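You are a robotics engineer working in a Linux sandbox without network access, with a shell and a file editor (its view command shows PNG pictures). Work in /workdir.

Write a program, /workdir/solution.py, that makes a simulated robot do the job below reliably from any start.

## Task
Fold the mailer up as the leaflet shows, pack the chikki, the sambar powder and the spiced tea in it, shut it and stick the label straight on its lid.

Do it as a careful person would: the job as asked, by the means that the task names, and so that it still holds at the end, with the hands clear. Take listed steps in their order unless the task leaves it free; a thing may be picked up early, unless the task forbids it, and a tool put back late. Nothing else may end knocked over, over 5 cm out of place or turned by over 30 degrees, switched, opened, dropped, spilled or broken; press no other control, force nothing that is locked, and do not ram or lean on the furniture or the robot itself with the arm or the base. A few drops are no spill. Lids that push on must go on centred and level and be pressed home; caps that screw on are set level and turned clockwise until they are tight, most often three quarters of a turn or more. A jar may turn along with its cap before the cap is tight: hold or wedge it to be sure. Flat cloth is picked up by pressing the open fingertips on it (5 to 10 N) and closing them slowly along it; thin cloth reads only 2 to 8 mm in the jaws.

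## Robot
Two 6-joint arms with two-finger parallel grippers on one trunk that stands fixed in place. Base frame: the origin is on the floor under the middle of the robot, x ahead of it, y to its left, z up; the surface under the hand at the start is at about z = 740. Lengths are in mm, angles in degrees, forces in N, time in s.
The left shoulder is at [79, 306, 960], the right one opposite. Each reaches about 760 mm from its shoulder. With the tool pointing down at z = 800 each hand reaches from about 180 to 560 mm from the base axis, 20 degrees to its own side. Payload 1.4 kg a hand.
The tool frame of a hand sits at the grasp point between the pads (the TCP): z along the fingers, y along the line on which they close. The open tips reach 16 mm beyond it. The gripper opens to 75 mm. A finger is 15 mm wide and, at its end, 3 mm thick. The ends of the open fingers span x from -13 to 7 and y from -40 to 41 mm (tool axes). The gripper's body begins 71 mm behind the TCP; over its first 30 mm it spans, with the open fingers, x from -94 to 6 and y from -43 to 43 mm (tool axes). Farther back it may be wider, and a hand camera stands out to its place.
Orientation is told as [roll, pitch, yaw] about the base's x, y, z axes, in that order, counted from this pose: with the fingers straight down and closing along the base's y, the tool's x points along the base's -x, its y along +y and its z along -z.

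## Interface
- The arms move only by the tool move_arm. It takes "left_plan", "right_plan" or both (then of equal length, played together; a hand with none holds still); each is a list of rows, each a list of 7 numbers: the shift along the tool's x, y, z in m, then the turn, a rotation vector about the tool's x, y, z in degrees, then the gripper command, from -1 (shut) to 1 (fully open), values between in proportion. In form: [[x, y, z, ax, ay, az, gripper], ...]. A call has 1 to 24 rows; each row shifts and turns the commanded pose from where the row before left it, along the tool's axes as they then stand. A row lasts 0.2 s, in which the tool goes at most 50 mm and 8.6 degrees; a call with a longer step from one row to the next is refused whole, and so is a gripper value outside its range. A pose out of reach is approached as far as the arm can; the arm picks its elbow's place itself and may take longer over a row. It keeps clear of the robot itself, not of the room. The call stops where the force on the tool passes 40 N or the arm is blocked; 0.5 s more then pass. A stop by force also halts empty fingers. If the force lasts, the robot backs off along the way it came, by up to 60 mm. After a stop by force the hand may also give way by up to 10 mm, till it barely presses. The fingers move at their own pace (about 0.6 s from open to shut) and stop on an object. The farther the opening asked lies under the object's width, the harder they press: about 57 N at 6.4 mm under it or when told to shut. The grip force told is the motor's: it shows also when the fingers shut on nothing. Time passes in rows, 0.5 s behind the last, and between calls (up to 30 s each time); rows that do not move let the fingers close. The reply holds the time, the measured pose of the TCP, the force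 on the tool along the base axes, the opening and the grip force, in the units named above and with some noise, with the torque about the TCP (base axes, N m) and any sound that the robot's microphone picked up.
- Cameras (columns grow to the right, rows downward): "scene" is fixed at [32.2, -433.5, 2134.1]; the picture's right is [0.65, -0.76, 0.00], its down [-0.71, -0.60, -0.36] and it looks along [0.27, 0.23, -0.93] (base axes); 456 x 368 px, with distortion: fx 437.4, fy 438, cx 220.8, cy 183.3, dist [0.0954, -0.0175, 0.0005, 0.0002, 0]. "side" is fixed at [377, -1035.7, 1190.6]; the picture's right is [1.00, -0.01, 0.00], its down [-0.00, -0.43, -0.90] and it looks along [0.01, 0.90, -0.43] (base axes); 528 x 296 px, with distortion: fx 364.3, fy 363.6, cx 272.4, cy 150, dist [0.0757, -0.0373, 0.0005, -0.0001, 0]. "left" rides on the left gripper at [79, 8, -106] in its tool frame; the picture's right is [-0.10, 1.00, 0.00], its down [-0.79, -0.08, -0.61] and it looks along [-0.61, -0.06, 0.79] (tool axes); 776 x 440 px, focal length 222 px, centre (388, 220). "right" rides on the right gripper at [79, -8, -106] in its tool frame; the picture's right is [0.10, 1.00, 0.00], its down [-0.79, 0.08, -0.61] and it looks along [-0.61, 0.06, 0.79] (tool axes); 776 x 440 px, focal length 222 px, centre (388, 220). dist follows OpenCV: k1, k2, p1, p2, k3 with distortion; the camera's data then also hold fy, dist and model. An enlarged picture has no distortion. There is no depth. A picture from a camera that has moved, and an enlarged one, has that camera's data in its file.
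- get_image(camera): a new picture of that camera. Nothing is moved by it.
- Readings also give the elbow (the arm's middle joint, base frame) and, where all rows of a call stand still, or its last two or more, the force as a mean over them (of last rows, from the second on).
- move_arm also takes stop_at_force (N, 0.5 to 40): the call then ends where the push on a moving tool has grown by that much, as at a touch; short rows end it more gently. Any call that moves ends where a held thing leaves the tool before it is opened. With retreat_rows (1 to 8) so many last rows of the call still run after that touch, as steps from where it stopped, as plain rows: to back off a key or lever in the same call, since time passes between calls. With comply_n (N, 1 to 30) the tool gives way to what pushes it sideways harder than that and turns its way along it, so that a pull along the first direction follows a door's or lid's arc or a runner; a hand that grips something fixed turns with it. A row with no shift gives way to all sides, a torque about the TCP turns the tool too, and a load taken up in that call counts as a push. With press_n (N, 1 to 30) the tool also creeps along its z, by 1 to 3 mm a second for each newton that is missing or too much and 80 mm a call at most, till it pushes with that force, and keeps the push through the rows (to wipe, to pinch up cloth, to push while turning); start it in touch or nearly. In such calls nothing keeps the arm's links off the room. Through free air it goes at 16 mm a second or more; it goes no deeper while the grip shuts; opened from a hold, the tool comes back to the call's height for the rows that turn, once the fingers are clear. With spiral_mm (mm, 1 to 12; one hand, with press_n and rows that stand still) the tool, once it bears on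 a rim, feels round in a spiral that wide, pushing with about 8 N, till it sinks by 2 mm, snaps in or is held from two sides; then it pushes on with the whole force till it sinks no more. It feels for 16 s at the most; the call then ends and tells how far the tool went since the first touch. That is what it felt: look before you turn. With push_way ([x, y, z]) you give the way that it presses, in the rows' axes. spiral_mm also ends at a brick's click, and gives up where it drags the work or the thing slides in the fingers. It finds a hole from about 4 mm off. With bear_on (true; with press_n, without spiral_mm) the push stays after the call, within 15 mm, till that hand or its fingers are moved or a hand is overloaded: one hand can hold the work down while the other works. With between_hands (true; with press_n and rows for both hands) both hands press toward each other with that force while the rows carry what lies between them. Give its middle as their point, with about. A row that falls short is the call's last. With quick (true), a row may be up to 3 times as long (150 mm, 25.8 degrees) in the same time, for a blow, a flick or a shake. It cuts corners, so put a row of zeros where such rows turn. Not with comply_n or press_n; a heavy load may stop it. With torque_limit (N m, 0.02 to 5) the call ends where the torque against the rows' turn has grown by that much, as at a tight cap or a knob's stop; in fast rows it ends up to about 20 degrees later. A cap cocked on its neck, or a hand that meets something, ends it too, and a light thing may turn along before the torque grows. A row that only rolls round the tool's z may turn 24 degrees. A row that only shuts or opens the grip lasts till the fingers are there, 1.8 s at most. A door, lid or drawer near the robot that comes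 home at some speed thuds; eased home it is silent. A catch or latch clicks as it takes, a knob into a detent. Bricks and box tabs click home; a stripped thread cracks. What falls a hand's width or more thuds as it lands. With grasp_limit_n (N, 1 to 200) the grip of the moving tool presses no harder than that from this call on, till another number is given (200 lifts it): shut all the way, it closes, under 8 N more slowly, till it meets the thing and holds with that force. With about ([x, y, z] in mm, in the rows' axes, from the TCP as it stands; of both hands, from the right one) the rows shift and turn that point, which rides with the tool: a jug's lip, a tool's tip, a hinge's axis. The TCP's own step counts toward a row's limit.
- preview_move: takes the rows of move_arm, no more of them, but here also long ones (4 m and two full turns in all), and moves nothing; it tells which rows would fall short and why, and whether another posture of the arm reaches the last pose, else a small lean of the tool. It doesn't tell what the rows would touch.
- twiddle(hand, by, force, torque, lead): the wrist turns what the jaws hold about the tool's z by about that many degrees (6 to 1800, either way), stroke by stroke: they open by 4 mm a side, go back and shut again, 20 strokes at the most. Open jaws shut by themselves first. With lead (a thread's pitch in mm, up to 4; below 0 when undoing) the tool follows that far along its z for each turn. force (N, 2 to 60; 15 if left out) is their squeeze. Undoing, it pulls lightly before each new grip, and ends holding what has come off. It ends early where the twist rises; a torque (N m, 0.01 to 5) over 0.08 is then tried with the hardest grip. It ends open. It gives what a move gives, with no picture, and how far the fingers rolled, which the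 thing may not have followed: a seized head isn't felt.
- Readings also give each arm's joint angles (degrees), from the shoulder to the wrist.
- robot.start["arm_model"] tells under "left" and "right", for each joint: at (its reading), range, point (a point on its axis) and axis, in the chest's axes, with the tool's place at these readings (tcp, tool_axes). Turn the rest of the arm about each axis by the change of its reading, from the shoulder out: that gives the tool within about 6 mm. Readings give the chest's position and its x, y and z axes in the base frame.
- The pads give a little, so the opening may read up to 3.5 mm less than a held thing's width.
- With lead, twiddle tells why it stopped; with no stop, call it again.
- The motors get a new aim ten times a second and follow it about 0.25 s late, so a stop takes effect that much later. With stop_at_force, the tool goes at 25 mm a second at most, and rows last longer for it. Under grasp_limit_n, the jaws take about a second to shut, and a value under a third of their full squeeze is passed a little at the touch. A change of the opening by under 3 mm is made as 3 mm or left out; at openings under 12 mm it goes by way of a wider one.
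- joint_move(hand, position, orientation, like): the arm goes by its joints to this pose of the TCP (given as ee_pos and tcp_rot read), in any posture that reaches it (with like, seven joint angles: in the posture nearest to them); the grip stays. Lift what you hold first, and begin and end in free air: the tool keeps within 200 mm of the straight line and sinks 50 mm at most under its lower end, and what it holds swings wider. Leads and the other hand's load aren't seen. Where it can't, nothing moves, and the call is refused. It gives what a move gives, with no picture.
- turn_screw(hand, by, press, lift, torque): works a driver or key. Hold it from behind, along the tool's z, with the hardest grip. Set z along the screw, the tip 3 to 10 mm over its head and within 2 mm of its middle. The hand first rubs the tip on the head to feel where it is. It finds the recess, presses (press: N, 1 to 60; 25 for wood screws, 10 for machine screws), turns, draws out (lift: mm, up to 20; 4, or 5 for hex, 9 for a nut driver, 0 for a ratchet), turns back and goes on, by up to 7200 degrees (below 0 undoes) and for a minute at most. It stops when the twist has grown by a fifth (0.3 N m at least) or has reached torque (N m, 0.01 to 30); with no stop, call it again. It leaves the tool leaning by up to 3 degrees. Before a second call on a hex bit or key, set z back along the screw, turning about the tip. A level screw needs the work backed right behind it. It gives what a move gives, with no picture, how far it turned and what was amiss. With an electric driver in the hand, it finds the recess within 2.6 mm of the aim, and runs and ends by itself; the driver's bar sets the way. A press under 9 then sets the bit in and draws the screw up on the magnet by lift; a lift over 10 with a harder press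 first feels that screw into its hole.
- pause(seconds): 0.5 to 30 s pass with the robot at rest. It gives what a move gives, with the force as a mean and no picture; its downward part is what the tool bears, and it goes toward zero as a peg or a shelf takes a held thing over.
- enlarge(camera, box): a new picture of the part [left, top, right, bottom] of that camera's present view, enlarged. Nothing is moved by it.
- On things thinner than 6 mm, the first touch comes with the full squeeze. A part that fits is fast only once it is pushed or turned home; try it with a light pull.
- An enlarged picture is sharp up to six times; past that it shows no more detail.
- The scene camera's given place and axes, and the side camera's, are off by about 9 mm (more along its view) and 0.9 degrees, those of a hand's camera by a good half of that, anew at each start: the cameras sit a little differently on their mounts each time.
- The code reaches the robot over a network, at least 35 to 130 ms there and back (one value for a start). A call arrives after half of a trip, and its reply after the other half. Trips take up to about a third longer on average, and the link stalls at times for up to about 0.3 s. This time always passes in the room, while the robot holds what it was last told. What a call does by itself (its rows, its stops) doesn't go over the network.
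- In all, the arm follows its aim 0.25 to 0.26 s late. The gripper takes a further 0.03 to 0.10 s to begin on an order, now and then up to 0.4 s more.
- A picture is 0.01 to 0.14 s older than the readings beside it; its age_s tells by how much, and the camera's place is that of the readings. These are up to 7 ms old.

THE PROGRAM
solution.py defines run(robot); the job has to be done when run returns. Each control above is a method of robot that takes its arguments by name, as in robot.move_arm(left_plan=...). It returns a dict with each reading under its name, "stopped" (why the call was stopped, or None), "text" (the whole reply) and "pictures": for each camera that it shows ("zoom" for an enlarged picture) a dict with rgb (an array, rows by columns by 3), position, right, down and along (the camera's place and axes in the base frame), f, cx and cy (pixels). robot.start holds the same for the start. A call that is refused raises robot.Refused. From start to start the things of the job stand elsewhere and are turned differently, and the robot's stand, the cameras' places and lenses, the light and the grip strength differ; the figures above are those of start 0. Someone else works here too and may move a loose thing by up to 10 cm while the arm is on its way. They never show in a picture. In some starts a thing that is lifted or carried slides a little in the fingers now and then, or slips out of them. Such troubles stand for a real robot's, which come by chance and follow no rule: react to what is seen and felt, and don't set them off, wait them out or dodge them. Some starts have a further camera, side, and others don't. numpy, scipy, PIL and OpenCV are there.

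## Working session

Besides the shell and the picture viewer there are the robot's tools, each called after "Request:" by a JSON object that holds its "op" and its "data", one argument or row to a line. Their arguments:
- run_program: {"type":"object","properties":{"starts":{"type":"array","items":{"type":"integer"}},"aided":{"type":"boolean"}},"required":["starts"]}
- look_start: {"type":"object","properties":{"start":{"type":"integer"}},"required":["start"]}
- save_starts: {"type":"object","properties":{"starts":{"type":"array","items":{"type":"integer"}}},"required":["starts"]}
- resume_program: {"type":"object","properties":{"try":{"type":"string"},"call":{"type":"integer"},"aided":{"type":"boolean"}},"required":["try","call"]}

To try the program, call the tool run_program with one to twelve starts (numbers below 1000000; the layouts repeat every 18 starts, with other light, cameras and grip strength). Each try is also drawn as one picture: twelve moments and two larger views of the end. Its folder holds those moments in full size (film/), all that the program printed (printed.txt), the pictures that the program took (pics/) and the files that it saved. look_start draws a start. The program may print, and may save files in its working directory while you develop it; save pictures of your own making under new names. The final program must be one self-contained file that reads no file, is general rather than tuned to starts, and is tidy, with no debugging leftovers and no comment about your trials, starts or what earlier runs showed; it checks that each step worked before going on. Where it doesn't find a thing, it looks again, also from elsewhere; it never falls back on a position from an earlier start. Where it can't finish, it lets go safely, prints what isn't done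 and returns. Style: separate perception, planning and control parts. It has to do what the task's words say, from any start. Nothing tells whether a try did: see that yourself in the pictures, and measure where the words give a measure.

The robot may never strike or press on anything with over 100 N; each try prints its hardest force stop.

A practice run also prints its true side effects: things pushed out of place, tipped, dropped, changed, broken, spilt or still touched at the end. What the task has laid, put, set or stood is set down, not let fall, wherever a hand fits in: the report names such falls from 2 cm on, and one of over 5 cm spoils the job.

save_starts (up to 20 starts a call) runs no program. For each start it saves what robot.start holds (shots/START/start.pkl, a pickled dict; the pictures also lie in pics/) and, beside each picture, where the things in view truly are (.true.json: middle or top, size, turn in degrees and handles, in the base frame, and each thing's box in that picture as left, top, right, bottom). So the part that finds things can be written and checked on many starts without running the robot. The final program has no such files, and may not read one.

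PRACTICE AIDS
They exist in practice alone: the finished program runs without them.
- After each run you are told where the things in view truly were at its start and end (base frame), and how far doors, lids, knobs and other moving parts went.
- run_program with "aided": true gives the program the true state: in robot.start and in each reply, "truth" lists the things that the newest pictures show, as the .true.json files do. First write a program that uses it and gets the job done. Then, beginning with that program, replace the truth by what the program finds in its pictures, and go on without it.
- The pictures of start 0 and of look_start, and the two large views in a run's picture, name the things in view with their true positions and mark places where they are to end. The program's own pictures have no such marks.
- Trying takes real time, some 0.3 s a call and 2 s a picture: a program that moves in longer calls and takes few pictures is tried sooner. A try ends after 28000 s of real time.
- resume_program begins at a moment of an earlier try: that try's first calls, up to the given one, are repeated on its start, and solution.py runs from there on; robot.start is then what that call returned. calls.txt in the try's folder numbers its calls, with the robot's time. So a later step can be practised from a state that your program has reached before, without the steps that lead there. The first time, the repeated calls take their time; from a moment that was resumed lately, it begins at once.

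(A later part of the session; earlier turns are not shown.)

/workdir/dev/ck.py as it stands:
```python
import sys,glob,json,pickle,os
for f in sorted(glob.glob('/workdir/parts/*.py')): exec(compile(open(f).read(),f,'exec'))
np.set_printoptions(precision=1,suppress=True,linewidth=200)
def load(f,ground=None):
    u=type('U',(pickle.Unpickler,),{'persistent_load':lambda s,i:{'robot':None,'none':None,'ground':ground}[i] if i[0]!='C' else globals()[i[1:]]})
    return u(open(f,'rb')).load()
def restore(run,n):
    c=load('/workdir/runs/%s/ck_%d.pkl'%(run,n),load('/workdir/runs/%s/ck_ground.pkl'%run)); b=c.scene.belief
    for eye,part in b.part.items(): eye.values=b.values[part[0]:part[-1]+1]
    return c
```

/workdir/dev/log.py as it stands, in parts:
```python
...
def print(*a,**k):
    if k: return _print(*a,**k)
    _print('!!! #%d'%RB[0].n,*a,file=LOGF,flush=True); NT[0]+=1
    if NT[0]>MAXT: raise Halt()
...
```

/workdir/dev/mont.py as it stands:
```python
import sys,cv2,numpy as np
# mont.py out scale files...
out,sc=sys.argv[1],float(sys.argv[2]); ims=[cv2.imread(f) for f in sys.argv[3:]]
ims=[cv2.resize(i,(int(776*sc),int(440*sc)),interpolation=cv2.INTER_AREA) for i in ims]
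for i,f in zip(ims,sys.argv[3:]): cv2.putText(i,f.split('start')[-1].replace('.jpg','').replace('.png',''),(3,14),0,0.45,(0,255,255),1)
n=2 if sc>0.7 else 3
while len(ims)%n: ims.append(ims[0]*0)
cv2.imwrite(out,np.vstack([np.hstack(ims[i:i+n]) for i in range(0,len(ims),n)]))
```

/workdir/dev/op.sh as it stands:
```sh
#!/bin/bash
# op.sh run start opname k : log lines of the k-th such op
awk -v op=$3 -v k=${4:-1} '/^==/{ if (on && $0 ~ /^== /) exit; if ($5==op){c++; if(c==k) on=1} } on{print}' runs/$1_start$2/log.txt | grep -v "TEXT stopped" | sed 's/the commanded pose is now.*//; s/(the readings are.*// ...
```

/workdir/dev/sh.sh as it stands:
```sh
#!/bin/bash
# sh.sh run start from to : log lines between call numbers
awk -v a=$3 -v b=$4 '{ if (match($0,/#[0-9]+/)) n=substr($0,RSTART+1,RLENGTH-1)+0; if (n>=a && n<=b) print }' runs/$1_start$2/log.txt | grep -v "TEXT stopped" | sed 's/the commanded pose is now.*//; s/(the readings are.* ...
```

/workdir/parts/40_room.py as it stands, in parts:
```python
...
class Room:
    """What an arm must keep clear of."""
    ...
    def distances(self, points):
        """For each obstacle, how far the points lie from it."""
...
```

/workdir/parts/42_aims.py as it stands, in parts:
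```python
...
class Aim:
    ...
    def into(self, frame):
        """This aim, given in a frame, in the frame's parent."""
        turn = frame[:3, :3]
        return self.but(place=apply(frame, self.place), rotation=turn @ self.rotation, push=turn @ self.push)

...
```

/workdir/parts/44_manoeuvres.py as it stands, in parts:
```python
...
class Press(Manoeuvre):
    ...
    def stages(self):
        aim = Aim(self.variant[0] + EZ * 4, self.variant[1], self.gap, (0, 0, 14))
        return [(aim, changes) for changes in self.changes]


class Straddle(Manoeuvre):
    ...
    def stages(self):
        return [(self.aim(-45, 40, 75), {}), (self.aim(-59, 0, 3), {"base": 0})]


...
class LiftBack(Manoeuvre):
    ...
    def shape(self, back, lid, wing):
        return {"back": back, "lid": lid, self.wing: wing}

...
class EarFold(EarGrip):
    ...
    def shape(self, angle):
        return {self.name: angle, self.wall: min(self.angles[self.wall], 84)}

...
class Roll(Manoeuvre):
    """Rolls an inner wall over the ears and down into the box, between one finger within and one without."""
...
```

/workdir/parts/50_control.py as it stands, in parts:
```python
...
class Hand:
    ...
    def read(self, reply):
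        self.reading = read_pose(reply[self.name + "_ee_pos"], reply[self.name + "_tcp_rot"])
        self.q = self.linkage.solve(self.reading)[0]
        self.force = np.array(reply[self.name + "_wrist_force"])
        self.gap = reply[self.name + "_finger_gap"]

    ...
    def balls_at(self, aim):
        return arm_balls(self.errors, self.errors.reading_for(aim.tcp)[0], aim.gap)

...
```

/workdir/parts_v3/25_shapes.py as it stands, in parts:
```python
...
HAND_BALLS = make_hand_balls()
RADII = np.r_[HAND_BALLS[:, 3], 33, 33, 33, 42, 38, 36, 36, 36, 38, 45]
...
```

```bash
cd /workdir; cat > /tmp/a.py <<'E'
exec(open('/workdir/dev/ck.py').read())
for S,n,rv,ev in ((0,252,5,30),(1,231,5,30),(2,329,5,25),(3,241,5,30),(4,262,15,35),(7,329,5,35),(8,233,5,30),(15,301,5,30),(16,335,0,15),(9,445,5,30)):
    c=restore('086_start%d'%S,n); A=dict(c.angles); A['back']=91; r=Roll(c.right,A)
    print(S,'lid',round(A['lid']),'w+',round(A['wing',1]),'front',round(A['front']),'chosen',rv)
    for v in sorted({rv,5,15,25}):
      r.variant=v; o=[]
      for a,ch in r.stages()[3:]:
        b=c.right.balls_at(a.into(c.frame)); d={k:(x-RADII)[HAND_BALLS.shape[0]-25:].min() for k,x in Room(c.frame,{**A,**ch}).distances(b).items() if k in('lid','back',('wing',1),'front','robot')}; k=min(d,key=d.get); o.append('%.0f%s'%(d[k],k[0]))
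      if S in (0,8,16): print('   ',v,*o)
E
python3 /tmp/a.py; grep -n "roll" runs/083_start2/log.txt | head; cat parts/70_job.py
```

```text
0 lid -27 w+ -1 front 85 chosen 5
    5 19wing 13wing 10wing 8wing 5l -0l
    15 40wing 34wing 31wing 29wing 26l 21l
    25 55r 51r 36f 29f 26f 27f
1 lid -26 w+ -2 front 87 chosen 5
2 lid -28 w+ -1 front 86 chosen 5
3 lid -31 w+ -1 front 87 chosen 5
4 lid -25 w+ -2 front 78 chosen 15
7 lid -28 w+ 7 front 83 chosen 5
8 lid -27 w+ -1 front 86 chosen 5
    5 19wing 13wing 10wing 8wing 5l -0l
    15 40wing 34wing 31wing 29wing 26l 21l
    25 39r 34r 31r 28f 25f 27f
15 lid -27 w+ -1 front 87 chosen 5
16 lid -27 w+ 10 front 86 chosen 0
    0 -2wing -5wing -10wing -10wing -12wing -14wing
    5 8wing 3wing -0wing -0wing -2wing -9wing
    15 24r 15r 9r -0r -9r -21r
    25 4r -6r -13r -22r -32r -44r
9 lid -20 w+ 0 front 82 chosen 5
326:== #283 t588 cpu78 roll_side R
376:== #327 t657 cpu84 roll_side L
390:!!! #339 rolling a side wall: stopped in row 2 (left hand): the held thing left the tool; the commanded pose is now the measured one
404:== #352 t705 cpu99 roll_side L
411:!!! #357 rolling a side wall: the fingers shut on nothing
420:== #366 t741 cpu114 roll_side L
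427:!!! #371 rolling a side wall: the fingers shut on nothing
436:!!! #380 Failed: rolling a side wall. Not done: fold the side walls; pack the cartons; shut the lid; stick the label straight on the lid.


# ============================================================================
# The job, in the leaflet's order
# ============================================================================

def fold(crew, what, name, wanted, enough, action, *arguments):
    """Repeats an action till a crease stands at the wanted angle."""
    crew.ensure(what, lambda: crew.angles[name] > wanted, lambda: action(crew, *arguments), 3,
                lambda: crew.angles[name] > enough)


def find_everything(crew):
    crew.ensure("finding the things", lambda: crew.scene.surveyed, lambda: survey(crew), 2)


def fold_front_and_back(crew):
    move_for(crew, foresee_walls(*crew.hands), 0.1)
    for hand in (crew.right, crew.left):
        fold(crew, "starting a side wall", ("inner", -hand.sign), 7, 4, start_panel, hand, ("inner", -hand.sign))
    fold(crew, "starting the front wall", "front", 8, 5, start_panel, crew.right, "front")
    fold(crew, "folding the front wall", "front", 76, 68, fold_front)
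    fold(crew, "starting the back wall", "back", 9, 6, start_panel, crew.left, "back")
    fold(crew, "folding the back wall", "back", 62, 54, fold_back)


def fold_ears(crew):
    for hand in (crew.right, crew.left):
        for name in ears(-hand.sign):
            fold(crew, "folding an ear", name, 62, 54, fold_ear, hand, name)


def fold_sides(crew):
    for hand in (crew.right, crew.left):
        side = -hand.sign

        def roll():
            fold(crew, "raising a side wall", ("outer", side), 35, 25, raise_side, hand)
            roll_side(crew, hand)

        crew.ensure("rolling a side wall", lambda: rolled(crew.angles, side), roll)
    for force, hand in itertools.product((13, 22), crew.hands):
        if crew.motion.clicks < 4:
            crew.attempt("seating a side wall", lambda: seat_side(crew, hand, force))


def pack_cartons(crew):
    scene = crew.scene
    crew.depth = 50
    move_for(crew, foresee_lid(*crew.hands, crew.angles), 0.1)
    for name in BERTHS:
        def packed():
            block = scene.cartons.get(name)
            if block and (np.abs(crew.local(block.frame)[:2, 3]) < (85, 50)).all():
                scene.packed[name] = Block(shifted(crew.local(scene.cartons.pop(name).frame), EZ * CARD), block.size)
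            return name in scene.packed

        def targets(_):
            return berths(name, scene.cartons[name].size, scene.packed.values())

        crew.ensure(f"packing the {name}", packed, lambda: move_carton(crew, name, targets, in_box=True), 8)


def close_lid(crew):
    fold(crew, "raising the lid", "lid", -10, -20, raise_lid)
    for hand in (crew.right, crew.left):
        fold(crew, "folding a wing", ("wing", -hand.sign), 45, 25, fold_wing, hand)
        fold(crew, "folding a wing on", ("wing", -hand.sign), 85, 80, roll_wing, hand)
    fold(crew, "folding the flap", "flap", 52, 42, fold_flap)
    fold(crew, "shutting the lid", "lid", 83, 80, shut_lid)


def label_lid(crew):
    crew.scene.label_margin = 0
    crew.ensure("sticking the label on", lambda: crew.scene.label is not None, lambda: stick_label(crew), 2)
    skew = wrap(heading(crew.scene.label[:, 0]), 180)
    if abs(skew) > 5:
        raise Unfinished(f"the label is {abs(skew):.0f} degrees askew")


STEPS = {"find the things": find_everything, "fold the front and back walls": fold_front_and_back,
         "fold the ears": fold_ears, "fold the side walls": fold_sides, "pack the cartons": pack_cartons,
         "shut the lid": close_lid, "stick the label straight on the lid": label_lid}


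def run(robot):
    crew, left_to_do = Crew(robot), list(STEPS)
    try:
        while left_to_do:
            STEPS[left_to_do[0]](crew)
            left_to_do.pop(0)
    except Unfinished as what:
        print(f"Failed: {what}. Not done: {'; '.join(left_to_do)}.")
    if crew.carry is not None:
        crew.carry.variant = (*crew.carry.variant[:4], crew.carry.source)
        crew.attempt("putting a carton back", lambda: set_down(crew, in_box=False))
    crew.stand_clear()
```

View /workdir/runs/086_start8/film/10_473s.png

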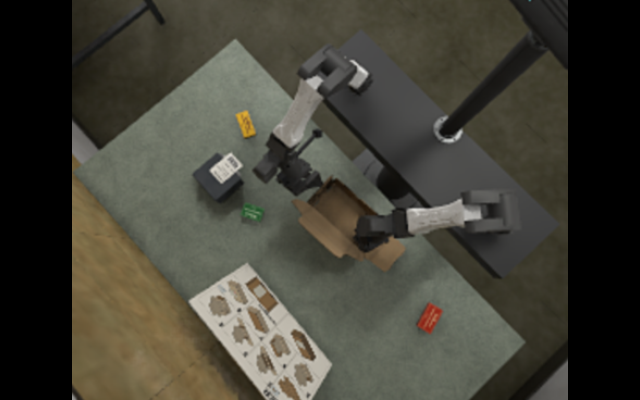

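```bash
cd /workdir; dev/op.sh 083 2 roll_side 1; dev/op.sh 083 2 roll_side 2; grep -l "pinch" runs/0[5-7]*/*.txt | tail -5; for f in $(grep -l "click" runs/0[4-8]*/log.txt runs/0[4-8]*/printed.txt 2>/dev/null); do echo $f; done
```

```text
== #283 t588 cpu78 roll_side R
 choose Roll R 1.30 5 
 #284 go L [-55.1 -21.6 44.4] e [-0.6 -2.7 0.3] trim [-0.5 -0.6 0.1] F [1.9 0. -1.5] g0.0 
 choose EarGrip L 1.00 (35,-1) 
 #286 look L True q0.78/334 d [-0.8 -0.6 0.8] E(342 16 -85) T(353 6 -86 t0) 
 #287 go L [-96.2 27.7 76.6] e [-1.7 -0.6 -1.4] trim [1.4 0.5 1.2] F [3.8 2.8 -1.] g22.0 
 #288 go L [-95.8 35.3 47.6] e [0.6 -2.1 -0.3] trim [1.1 1.5 1.3] F [0.6 1. 1.3] g22.0 
 #289 go L [-95.8 35.3 47.6] e [0.4 -1. -0.3] trim [1.1 1.5 1.3] F [-0.2 -1.4 -0.4] g2.2 be-=89
 #289 grip 2.2
 #290 go L [-95.8 20.4 36.] e [1.7 -3. -2.3] trim [1.1 1.5 1.3] F [3. 2. 9.6] g2.2 back=89
 #292 look R True q0.58/272 d [1.2 0.3 -0.7] E(342 17 -84) T(353 5 -86 t0) 
 #293 go R [179.4 -8. 86.7] e [-1.2 -1.5 -1.3] trim [0.9 1.2 1.1] F [1.3 5.1 -1.3] g59.8 
 #294 go R [105.5 -8. 111.2] e [-1.1 0.7 1.8] trim [1.5 0.8 0.2] F [2.1 3.1 -1.8] g59.8 i+=20 t+=3 fe+=87 o+=79 be+=89
 #295 go R [75.7 -8. 103.6] e [0.8 1. 1.] trim [1.1 0.3 -0.3] F [1.5 -1.2 1.8] g59.8 i+=27 t+=7 fe+=90 o+=90
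 #296 go R [55.1 -8. 87.3] e [2.6 -2. -2.3] trim [-0.2 1.3 0.8] F [4.6 -3.6 3.] g59.8 i+=43 t+=28
 #297 go R [50.8 -8. 70.9] e [0.8 -1.9 0.6] trim [-0.6 2.3 0.5] F [2.2 -2.2 3.1] g59.8 t+=47
 #298 go R [52.3 -8. 54.2] e [2.6 -0.8 -1.8] trim [-0.6 2.3 1.4] F [2.8 -5.2 3.2] g49.1 t+=70
 #299 go R [58.1 -8. 39.1] e [0.6 -0.8 -1.4] trim [-0.6 2.3 2.1] F [2. -2. 3.1] g42.2 i+=47 t+=84
 #300 go R [68.4 -8. 27.3] e [-0.5 -1. 1.4] trim [-0.6 2.3 1.4] F [1.7 -3.5 3.6] g31.9 i+=59 t+=90
 #301 go R [78. -8. 21.5] e [1. -0.3 6.3] trim [-0.6 2.3 -1.7] F [-1. 0.6 7.7] g20.9 i+=74
 #302 go R [89.8 -8. 18.6] e [-0.7 -0.6 9.8] trim [-0.6 2.3 -6.6] F [-1.4 1.8 10.2] g10.6 i+=109 t+=69
 #303 go R [94.8 -8. 18.6] e [-0.1 0.1 6.1] trim [-0.6 2.3 -6.6] F [0.9 -0.2 12.3] g8.6 i+=101 t+=79
 #303 grip 8.6
 #305 go R [94.8 -14.5 98.3] e [-3.6 2.1 -6.5] trim [-0.6 2.3 -6.6] F [0.7 0.7 -2.7] g30.6 be-=86
 #306 look R True q0.69/217 d [-2.9 -8. -1.2] E(345 16 -83) T(357 5 -84 t0) o+=89/90 t+=90/79 i+=90/101
 -> E(345 16 -83) T(357 5 -84 t0) front=87/84 back=90/89 lid=-24/-24 fe+=86/90 be+=85/90 o+=89/90 t+=90/79 i+=90/101 fe-=84/85 be-=88/86 w-=12/12 t-=6/0 i-=13/17
== #327 t657 cpu84 roll_side L
 choose Roll L 0.73 15 
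 #329 look L True q0.66/263 d [-0.3 0.7 -0.6] E(345 16 -82) T(357 8 -84 t0) t+=91/78 i+=91/102
 #330 go L [-179.1 -8. 86.9] e [2.6 3. 2.1] trim [-2.1 -2.4 -1.6] F [-0.7 2.4 -1.3] g59.6 o-=45 fe-=86
 #331 go L [-105.5 -8. 111.2] e [0.2 1. 0.5] trim [-2.2 -2.9 -1.9] F [-3.2 -0.8 -1.6] g59.6 o-=77 t-=3 fe-=87 i-=24
 #332 go L [-75.7 -8. 103.6] e [-0.3 1.3 -0.2] trim [-2. -3.5 -1.8] F [-2.4 -2.1 1.8] g59.6 be-=90 o-=90 t-=6 fe-=90 i-=31
 #333 go L [-55.1 -8. 87.3] e [-3.7 1. -2.1] trim [-0.1 -4. -0.8] F [-5.8 -2. 1.8] g59.4 t-=24 i-=48
 #334 go L [-50.8 -8. 70.9] e [3.1 0. 1.6] trim [-1.7 -4. -1.6] F [-3.7 -1.2 2.5] g59.6 t-=39 i-=51
 #335 go L [-52.3 -8. 54.2] e [-0.6 -0.6 -1.6] trim [-1.7 -4. -0.8] F [-1.1 0.9 3.8] g49.3 t-=57 i-=58
 #336 go L [-58.1 -8. 39.1] e [-0.8 -1.7 -2.] trim [-1.7 -4. 0.2] F [-1.5 0.3 3.1] g41.8 t-=73 i-=61
 #337 go L [-68.4 -8. 27.3] e [0.3 -2.9 -0.6] trim [-1.7 -4. 0.5] F [-1.1 0.1 2.5] g31.9 t-=83 i-=68
 #338 go L [-78. -8. 21.5] e [-1.6 -1.9 2.1] trim [-1.7 -4. -0.5] F [-0. -0.1 4.1] g21.6 t-=86 i-=79
#339 STOP move_arm ['left_plan'] stopped in row 2 (left hand): the held thing left the tool; 
!!! #339 rolling a side wall: stopped in row 2 (left hand): the held thing left the tool; 
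#340 TEXT heard: click, click
 #340 go L [-93.4 -27.6 110.2] e [-29. -0.8 -19.1] trim [-1.7 -4. -0.5] F [1.4 5.8 -12.3] g9.5 i+=99 t+=81 t-=67 i-=113
 #341 go R [93.2 -48.4 124.5] e [0.1 1.2 1.7] trim [-0.3 1.4 0.1] F [0.6 1.9 -2.1] g31.2 t-=71 i-=110
 park L
#342 STOP move_arm ['left_plan'] stopped in row 13 (left hand): the force on the tool passed its limit at 46 N 
 #343 go L [-195.5 43.8 240.1] e [-5.5 4.9 -0.9] trim [0. 0. 0.] F [-0.7 -1.6 -3.5] g43.1 w+=1 t-=44 front=88 fe-=86 i-=68
 park R
 #346 look L False q0.23/200 d [0. 0. 0.] E(345 16 -82) T(304 119 -98 t72) t+=91/80 i+=91/99 o-=46/52 t-=1/44 i-=16/68
 #347 look R False q0.09/141 d [0. 0. 0.] E(345 16 -82) T(304 119 -98 t72) t+=91/80 i+=91/99 o-=46/52 t-=1/44 i-=16/68
 #352 look L False q0.27/312 d [91. 8.8 -0.] E(327 106 -78) T(304 119 -98 t72) t+=91/80 i+=91/99 t-=1/44 i-=16/68
 #352 look R False q0.14/335 d [16.5 165.6 0.] E(291 130 -106) T(304 119 -98 t72) t+=91/80 i+=91/99 t-=1/44 i-=16/68
 recovered E(345 16 -82) T(304 119 -98 t72) front=87/88 back=85/87 lid=-26/-24 fe+=86/90 be+=85/90 o+=89/90 t+=91/80 i+=91/99 fe-=86/86 be-=86/85 w-=11/6 o-=46/52 t-=1/44 i-=16/68
runs/053_start10/log.txt
runs/054_start10/log.txt
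runs/055_start10/log.txt
runs/053_start10/log.txt
runs/055_start10/log.txt
runs/083_start2/log.txt
```

```bash
cd /workdir; for s in 0 1 2 3 4 7 8 9 13 15 16; do echo "--- $s $(dev/op.sh 086 $s fold_front 1 | grep 'choose PushOver') $(dev/op.sh 086 $s fold_front 1 | grep -o 'front=[0-9/]*' | tail -6 | tr '\n' ' ')"; done; dev/op.sh 086 4 fold_front 1 | tail -12;  dev/op.sh 086 3 fold_front 1 | tail -9; for s in 0 1 2 3 4 7 8 9 15 16; do echo "--- $s $(dev/op.sh 086 $s fold_back 1 | grep 'choose Lift') $(dev/op.sh 086 $s fold_back 1 | grep -o 'back=[0-9/]*' | tail -8 | tr '\n' ' ')"; done
```

```text
--- 0  choose PushOver R 1.30 (30,10)  front=138 front=141 front=88 front=83 front=82/83 front=82/83 
--- 1  choose PushOver R 1.30 (30,10)  front=135 front=141 front=89 front=84 front=82/84 front=82/84 
--- 2  
--- 3  choose PushOver R 1.30 (30,10)  front=141 front=143 front=92 front=84 front=83/84 front=83/84 
--- 4  choose PushOver R 1.30 (30,10)  front=106 front=120 front=132 front=77 front=79/77 front=79/77 
--- 7  choose PushOver R 1.30 (30,10)  front=130 front=136 front=88 front=81 front=79/81 front=79/81 
--- 8  choose PushOver R 1.30 (30,10)  front=141 front=143 front=89 front=84 front=83/84 front=83/84 
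--- 9  
--- 13  choose PushOver R 1.30 (30,10)  front=137 front=139 front=88 front=82 front=80/82 front=80/82 
--- 15  choose PushOver R 1.30 (30,10)  front=140 front=142 front=89 front=84 front=82/84 front=82/84 
--- 16  choose PushOver R 1.07 (30,10)  front=139 front=140 front=88 front=83 front=81/83 front=81/83 
 #97 go R [6.6 -97.5 34.9] e [2.8 -1.5 -1.6] trim [-3.9 -2. 3.6] F [3. -4.9 -2.2] g70.8 front=35 back=6
 #98 go R [5.6 -78.6 44.3] e [5.2 -8.7 -2.1] trim [-7. 3.1 4.8] F [3.7 -8.5 -0.9] g52.6 front=48
 #99 go R [15. -60.2 46.5] e [-7. 8.7 4.1] trim [-2.8 -2.1 2.4] F [-3.2 -3.5 -2.1] g34.5 front=88 back=4
 #100 go R [15. -46.5 44.7] e [2. 4.2 -1.7] trim [-4. -4.6 3.4] F [3.7 -7.4 -0.3] g26.6 front=92 back=1
 #101 go R [15. -36.6 40.4] e [1.1 2.9 -0.] trim [-4.7 -6.3 3.4] F [2.7 -5.8 2.6] g26.4 front=106
 #102 go R [15. -29.7 35.5] e [-0.3 4.6 0.7] trim [-4.5 -9.1 3.] F [-0.3 -3.2 4.] g26.4 front=120
 #103 go R [15. -24.8 30.5] e [-1.2 4.7 1.] trim [-3.8 -11.9 2.4] F [2.9 -4.1 4.8] g26.2 front=132
 #104 go R [15. -24.8 30.5] e [-1.5 4.3 1.6] trim [-2.9 -14.5 1.4] F [-1.1 -1.2 3.2] g26.2 
 #106 go R [15. -60.2 46.5] e [2. -0.4 -1.4] trim [0. 0. 0.] F [-0.6 0.2 -0.6] g34.3 front=77
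 #107 go R [4.6 -67.6 95.6] e [-1.2 2. -0.1] trim [0. 0. 0.] F [0.2 0.1 -1.6] g43.3 
 #108 look R True q0.85/172 d [-7. -6.1 0.8] E(358 -4 -85) T(373 -1 -83 t0) front=79/77
 -> E(358 -4 -85) T(373 -1 -83 t0) front=79/77 fe+=-4/0 i+=12/13 i-=12/14
 #102 go R [15. -46.7 44.3] e [-8. 12.6 4.6] trim [7.9 -14.7 -7.7] F [-0.6 -6.8 -0.3] g25.7 front=114
 #103 go R [15. -36.7 40.] e [-5.1 8.5 3.1] trim [11. -16. -9.6] F [-0.2 -4.8 1.8] g25.7 front=124
 #104 go R [15. -29.8 35.1] e [0.8 9. 2.2] trim [10.5 -16. -10.9] F [-1.5 -1.6 4.2] g25.7 front=135
 #105 go R [15. -25. 30.1] e [0.9 7.3 3.2] trim [10. -16. -12.9] F [1. -8. 7.8] g25.7 fe-=-12 fe+=-12 front=141
 #106 go R [15. -25. 30.1] e [0.6 8.2 1.9] trim [9.6 -16. -14.] F [1.2 -3.7 9.2] g25.4 fe-=-17 fe+=-17 front=143
 #108 go R [15. -60.4 46.] e [-2.1 4.5 4.6] trim [0. 0. 0.] F [0.9 0.2 -0.4] g34.3 fe-=-7 fe+=-7 front=92
 #109 go R [4.6 -68. 95.1] e [-3.9 7.7 5.4] trim [0. 0. 0.] F [-0.3 -1. -1.3] g43.7 front=84
 #110 look R True q0.90/137 d [-1. -1.7 0.] E(354 -44 -84) T(349 -40 -82 t0) front=83/84
 -> E(354 -44 -84) T(349 -40 -82 t0) front=83/84 fe+=-4/-7 i+=11/13 fe-=-4/-7 i-=12/14
--- 0  choose LiftBack L 0.70 (0,20,24)  back=58 back=56 back=92 back=111 back=134 back=81 back=72 back=74/72 
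--- 1  choose LiftBack L 0.82 (0,20,24)  back=54 back=51 back=95 back=121 back=134 back=82 back=72 back=75/72 
--- 2  
--- 3  choose LiftBack L 1.02 (10,20,32)  back=52 back=48 back=87 back=88 back=115 back=98 back=62 back=63/62 
--- 4  choose LiftBack L 0.88 (10,20,32)  back=59 back=57 back=93 back=113 back=125 back=79 back=68 back=68/68 
--- 7  
--- 8  choose LiftBack L 1.10 (10,20,32)  back=62 back=59 back=96 back=111 back=135 back=80 back=72 back=73/72 
--- 9  
--- 15  choose LiftBack L 0.87 (10,20,24)  back=63 back=67 back=100 back=116 back=135 back=79 back=72 back=75/72 
--- 16  
```

```bash
cd /workdir; dev/sh.sh 086 13 118 152; echo; dev/op.sh 086 0 start_panel 4
```

```text
 #118 go R [6.5 -117.3 2.8] e [0.8 4.3 0.] trim [-2.2 1.9 3.4] F [0.9 -5.9 0.6] g75.1 
 #119 go R [6.5 -110.9 19.3] e [0.3 4.7 1.4] trim [-2.3 -0.9 2.6] F [0.2 -3.4 -2.3] g74.8 front=32
 #120 go R [6.5 -97.1 36.] e [0.8 -3.8 -1.4] trim [-2.8 1.3 3.5] F [0.1 -4. -3.6] g71.3 front=36 back=4
 #121 go R [5.5 -78.2 45.4] e [2.2 -9.1 -1.3] trim [-4.1 6.8 4.2] F [1.7 -6.2 0.5] g53.2 front=54
 #122 go R [15. -59.8 47.5] e [-7.4 13. 5.7] trim [0.3 -1. 0.8] F [0.9 -5.5 1.] g34.8 front=98
 #123 go R [15. -46.1 45.6] e [-6.8 9.7 3.6] trim [4.4 -6.8 -1.3] F [-0.8 -4.2 1.2] g26.7 front=112 back=2
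 #124 go R [15. -36.2 41.3] e [-5.6 4.1 1.9] trim [7.8 -9.3 -2.4] F [-2.5 -3.5 3.] g26.7 front=121 back=0
 #125 go R [15. -29.4 36.2] e [0.1 6.2 0.8] trim [7.7 -13. -2.9] F [2.2 -5.7 5.7] g26.5 front=134
 #126 go R [15. -24.6 31.2] e [0.4 2.5 4.4] trim [7.5 -14.5 -5.5] F [-1.6 -3.1 5.9] g26.5 fe+=-4 front=137 fe-=-4
 #127 go R [15. -24.6 31.2] e [0.1 3.5 2.7] trim [7.4 -16. -7.1] F [1.2 -3.9 7.5] g26.5 fe+=-9 front=139 fe-=-9
 #129 go R [15. -59.8 47.5] e [0.1 0.1 0.3] trim [0. 0. 0.] F [0.2 -1.5 0.] g34.6 fe+=-1 front=88 fe-=-1
 #130 go R [4.6 -66.8 96.7] e [-0.6 1.2 0.7] trim [0. 0. 0.] F [0.1 0.7 -2.6] g43.5 front=82
 #131 look R True q0.87/143 d [0.6 -0. 0.1] E(404 -2 -93) T(401 14 -91 t0) front=80/82
 -> E(404 -2 -93) T(401 14 -91 t0) front=80/82 fe+=-4/-1 i+=16/16 fe-=-4/-1 i-=13/14
== #131 t240 cpu35 start_panel L back
 choose Lever L 0.86 1 
 #132 go L [-74.1 85.2 38.7] e [-1.2 -2. -0.6] trim [-0.4 -0.9 0.1] F [1.8 6. -1.6] g74.2 
 park R
 #136 look L True q0.83/200 d [-4.1 -1.8 -0.3] E(405 -3 -93) T(401 14 -91 t0) 
 #137 go L [-112. 61. 13.] e [-0.1 -2.1 -1.] trim [0.1 1.5 0.] F [-0. -2.9 1.1] g65.3 
 #138 go L [-112. 75.6 2.2] e [-1.5 1.2 0.9] trim [0.1 1.5 0.] F [-0.9 -5.8 19.9] g64.8 
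 #139 go L [-112. 72.6 2.4] e [-0.4 6.3 -0.6] trim [0.1 1.5 0.] F [-1.2 4.3 18.3] g44.8 
!!! #139 starting the back wall: the fingers shut on nothing
 #140 go L [-112. 76.2 77.3] e [-0.5 2. 0.6] trim [0.1 1.5 0.] F [-0. -1. -0.8] g44.8 
 park L
 park R
 #144 look L True q0.79/323 d [1.3 6. -0.1] E(403 -1 -92) T(399 13 -90 t0) back=-1/0
 #145 look R True q0.80/321 d [-3.3 0.6 -0.1] E(403 -3 -92) T(399 13 -90 t0) back=-1/0
 recovered E(403 -3 -92) T(399 13 -90 t0) front=81/82 i+=15/16 i-=13/14
== #145 t269 cpu39 start_panel L back
 choose Lever L 0.87 -1 
 #147 look L True q0.83/230 d [-2.1 -2.6 -1.3] E(404 -4 -92) T(399 13 -90 t0) 
 #148 go L [-112. 61. 13.] e [-0.7 -2.2 -0.9] trim [0.5 1.6 0.] F [-3.9 -7.5 1.] g64.8 
 #149 go L [-112. 75.6 2.2] e [-0.6 0.6 0.4] trim [0.5 1.6 0.] F [-0.4 -6.2 19.2] g64.3 
 #150 go L [-112. 72.6 2.4] e [-1. 3.1 -0.9] trim [0.5 1.6 0.] F [3.2 4.1 17.] g47.0 
!!! #150 starting the back wall: the fingers shut on nothing
 #151 go L [-112. 76.2 77.3] e [-5.3 -5.2 -16.8] trim [0.5 1.6 0.] F [1.1 1.1 -2.3] g69.4 
 park L
 park R

== #88 t174 cpu26 start_panel R front
 choose Lever R 0.97 -1 
 #90 look R True q0.79/224 d [0.3 0.4 0.1] E(383 -38 -91) T(396 -35 -91 t0) 
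 #91 go R [50. -62. 13.] e [1.8 -1.1 -1.9] trim [-1.3 0.8 0.] F [3.1 -1.5 2.] g66.5 
 #92 go R [50. -76.9 2.2] e [1.6 -2.7 -1.5] trim [-1.3 0.8 0.] F [0.3 -1. 18.6] g66.5 
 #93 go R [50. -73.8 2.4] e [2.5 -4.2 -1.7] trim [-1.3 0.8 0.] F [2.5 -5.4 18.8] g63.2 
 #93 grip 63.2
 #94 go R [50. -62. 3.] e [3.2 8.5 -4.5] trim [0. 0. 0.] F [1.1 -6.8 16.2] g44.8 
 #96 go R [50. -62. 3.] e [1.1 1. 0.5] trim [0. 0. 0.] F [-0.2 1.2 6.8] g54.8 
 #97 go R [50. -62. 63.] e [0.9 1.4 0.2] trim [0. 0. 0.] F [-1.4 3. -0.9] g55.0 
 #98 look R True q0.90/266 d [0.3 1.3 -0.1] E(381 -38 -91) T(394 -35 -91 t0) front=1/0
 -> E(381 -38 -91) T(394 -35 -91 t0) i+=12/14 i-=12/14
```

```bash
cd /workdir; dev/sh.sh 086 4 232 243; echo; dev/sh.sh 086 16 306 314; echo; dev/sh.sh 086 2 186 200
```

```text
 #232 go L [-10. -15. 11.] e [-1.1 -1. 0.2] trim [0.9 0.8 -0.1] F [-1.9 -5.2 0.5] g0.0 
 #233 go L [-10. -15. 3.] e [-2.4 0.5 -2.5] trim [0.9 0.8 -0.1] F [-1. 0.6 18.9] g0.0 
 #235 look R True q0.78/251 d [-0.4 0.7 -0.2] E(381 88 -85) T(386 93 -84 t0) 
 #236 go R [245. 0. 10.] e [-2.4 -2.5 -1.6] trim [1.9 2. 1.3] F [1.4 -0.6 1.] g30.1 
 #237 go R [242. 0. 2.] e [1.9 3.8 1.5] trim [0.8 -0.3 0.4] F [-1.2 -3.8 3.1] g30.1 
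#238 STOP move_arm ['right_plan'] stopped in row 5 (right hand): the force on the tool passed its limit at 40 N 
!!! #239 raising a side wall: stopped in row 5 (right hand): the force on the tool passed its limit at 40 N 
 #240 go R [283.9 -28.9 70.8] e [0.8 -1.1 0.6] trim [0.8 -0.3 0.4] F [0.5 2.4 -1.8] g30.1 
 #241 go L [-51.3 -14.8 64.6] e [-1.6 2. -1.6] trim [0.9 0.8 -0.1] F [0.6 -1.2 -1.8] g0.0 
 park L
 park R

 #306 go L [-40. 15. 3.] e [-1.1 -0.6 -3.] trim [2.9 2.8 3.1] F [-1.1 1.3 16.1] g0.0 
 #308 look R True q0.71/310 d [1.5 2.1 -0.6] E(289 82 -88) T(304 77 -89 t0) 
 #309 go R [245. 0. 10.] e [-0.5 -5. -1.7] trim [0.4 4. 1.4] F [1.5 -1.3 2.] g30.8 
 #310 go R [242. 0. 2.] e [1.1 2.5 0.4] trim [-0.3 2.6 1.2] F [0.7 -1.2 1.] g30.8 
#311 STOP move_arm ['right_plan'] stopped in row 5 (right hand): the force on the tool passed its limit at 40 N 
!!! #312 raising a side wall: stopped in row 5 (right hand): the force on the tool passed its limit at 40 N 
 #313 go R [289.6 -11.9 72.3] e [-0.5 3.2 1.8] trim [-0.3 2.6 1.2] F [-0.6 -0.3 -0.6] g30.8 
 #314 go L [-77.6 31.8 64.6] e [1.3 -0.6 -1.] trim [2.9 2.8 3.1] F [0.8 -0.2 -2.] g0.0 
 park L
 park R

 #186 look L True q0.67/178 d [-2.8 -7.7 0.8] E(329 -41 -82) T(334 -47 -83 t16) front=89/80 back=5/17
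 -> E(329 -41 -82) T(334 -47 -83 t16) front=89/80 back=5/17 fe+=-3/-5 i+=18/14 fe-=-5/-5 i-=15/14
 choose LiftBack L 0.98 (10,20,32) 
 choose Straddle R 0.71 22 
 park L
 #190 look R True q0.49/223 d [49.4 -2.7 -0.2] E(344 -3 -96) T(355 -14 -96 t17) front=89/81 back=4/17
 #192 look R True q0.65/215 d [-0. -1.9 -0.2] E(345 -3 -96) T(355 -14 -96 t17) front=90/81 back=4/18
 #193 go R [1.2 -45. 43.] e [-1.3 3.1 1.2] trim [0. 0. 0.] F [-0.6 0.8 0.7] g74.8 
 #194 go R [-15. -52. 3.] e [2.5 0.8 0.3] trim [0. 0. 0.] F [3.8 -2. 3.8] g74.8 
 #195 go R [-15. -59. 3.] e [0.9 3.2 -0.3] trim [0. 0. 0.] F [-3.6 2.5 15.1] g2.0 front=89
#197 STOP joint_move [] stopped (left hand): the force on the tool passed its limit at 40 N 
!!! #197 folding the back wall: stopped (left hand): the force on the tool passed its limit at 40 N 
 #198 go L [-212.4 188.1 69.8] e [6.4 -45.2 -16.7] trim [0. 0. 0.] F [-3.2 7.8 -3.5] g55.0 
 #199 go R [11.2 -59. 72.9] e [-29.4 16.3 36.5] trim [0. 0. 0.] F [-3.2 1.7 -0.6] g24.0 front=79
 park L
 park R
```

```bash
cd /workdir; dev/sh.sh 086 2 168 186; dev/sh.sh 086 2 200 212; python3 dev/mont.py /tmp/m.png 1 runs/086_start13/look_0136_l.jpg runs/086_start13/look_0147_l.jpg runs/086_start2/look_0186_l.jpg runs/086_start2/look_0190_r.jpg; sed -n 190,199p runs/086_start2/calls.txt
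```

```text
 #169 look L True q0.86/247 d [2.3 0.2 0.7] E(293 -25 -81) T(301 -31 -82 t0) 
 #170 go L [-112. 61. 13.] e [-1.5 -2.1 -2.7] trim [1. 1.5 0.] F [-1.9 -1. 1.2] g64.9 
 #171 go L [-112. 75.6 2.2] e [1.2 0.5 -3.1] trim [1. 1.5 0.] F [-0. -2.7 18.2] g64.7 
 #172 go L [-112. 72.6 2.4] e [2.9 1.4 -3.2] trim [1. 1.5 0.] F [2.4 1.8 17.8] g53.2 
 #172 grip 53.2
 #173 go L [-112. 61. 3.] e [3.8 -6.6 -1.9] trim [0. 0. 0.] F [-0.5 3. 20.5] g52.6 back=44 be-=-4 t-=-1
 #175 go L [-112. 61. 3.] e [2.1 5.2 1.6] trim [0. 0. 0.] F [-1.9 -0.7 6.7] g61.8 back=18 be-=0 o-=3
 #176 go L [-112. 61. 63.] e [0.4 -0. -1.4] trim [0. 0. 0.] F [-2.3 -3. 1.] g62.3 o-=1
 #177 look L True q0.83/285 d [0.2 1.8 -0.2] E(291 -25 -81) T(302 -31 -82 t18) base=19/0 back=18/18
 -> E(291 -25 -81) T(302 -31 -82 t18) base=19/0 front=82/84 back=18/18 fe+=-5/-5 i+=14/14 fe-=-5/-5 i-=15/14
== #177 t344 cpu59 fold_back
 place (320 -40 -81)
== #177 t344 cpu60 drag Straddle 
 choose Straddle L 0.54 22 0.8robot 0.5robot
 #179 look L True q0.92/254 d [-2.2 1.3 -0.3] E(290 -25 -81) T(302 -31 -82 t18) 
 #180 go L [-1.2 -45. 43.] e [0.1 -1. -2.9] trim [0. 0. 0.] F [-1.8 0.1 0.7] g75.0 
 #181 go L [15. -52. 3.] e [-4.5 0.1 -0.1] trim [0. 0. 0.] F [-3.1 -1.2 5.3] g74.8 
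 #182 go L [15. -59. 3.] e [-3.7 7.8 0.2] trim [0. 0. 0.] F [-1.2 0.4 3.7] g60.1 
 #183 go L [34.1 -32. 2.9] e [-9.3 -2.2 -0.] trim [7.5 1.7 0.] F [-4.5 -2.5 7.9] g2.0 back=16 front=93
 #184 go L [34.1 -32. 2.9] e [-2.4 -0. -0.1] trim [9.4 1.8 0.] F [-4.8 -1.1 7.5] g2.0 
 #185 go L [-20.8 -59.2 91.3] e [8.7 6.1 -8.1] trim [9.4 1.8 0.] F [4.5 1.2 -1.5] g24.0 front=80
 #186 look L True q0.67/178 d [-2.8 -7.7 0.8] E(329 -41 -82) T(334 -47 -83 t16) front=89/80 back=5/17
 -> E(329 -41 -82) T(334 -47 -83 t16) front=89/80 back=5/17 fe+=-3/-5 i+=18/14 fe-=-5/-5 i-=15/14
 choose LiftBack L 0.98 (10,20,32) 
 choose Straddle R 0.71 22 
 park L
 #204 look L True q0.91/327 d [27.2 -17.6 -0.6] E(362 21 -96) T(376 14 -97 t3) back=13/16 lid=1/0 w-=1/1
 #205 look R True q0.78/308 d [-0.3 -7.6 -0.1] E(365 21 -96) T(376 14 -97 t3) back=13/16 lid=1/0 w-=1/1
 recovered E(365 21 -96) T(376 14 -97 t3) front=79/79 back=13/16 fe+=-6/-5 i+=12/15 fe-=-5/-5 i-=16/15
== #205 t394 cpu66 fold_back
 place (320 -10 -86)
== #205 t394 cpu67 drag Straddle 
 choose Straddle R 0.79 22 
 #207 look R True q0.77/220 d [-0.1 -0. -0.8] E(365 21 -96) T(376 14 -97 t3) 
 #208 go R [1.2 -45. 43.] e [-1.3 1.3 -0.7] trim [0. 0. 0.] F [4.2 -2.8 0.1] g75.0 
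 #209 go R [-15. -52. 3.] e [2.9 0.4 0.2] trim [0. 0. 0.] F [-1.4 1. 3.6] g74.8 
 #210 go R [-15. -59. 3.] e [0.7 4.6 0.6] trim [0. 0. 0.] F [1.2 -0.9 2.2] g2.0 front=89
 #211 go R [31.1 -102.2 3.] e [-0.9 1.7 0.6] trim [0.7 -1.4 0.] F [-2.7 3. -0.5] g2.0 
 #212 go R [31.1 -102.2 3.] e [-0.2 0.9 0.1] trim [0.9 -2.1 0.] F [3.1 -0.7 1.3] g2.0 
190 363.6 s get_image
191 366.2 s move_arm
192 366.3 s get_image
193 368.0 s move_arm
194 370.0 s move_arm
195 373.3 s move_arm
196 377.6 s move_arm
197 379.2 s joint_move
198 381.8 s move_arm
199 385.4 s move_arm
```

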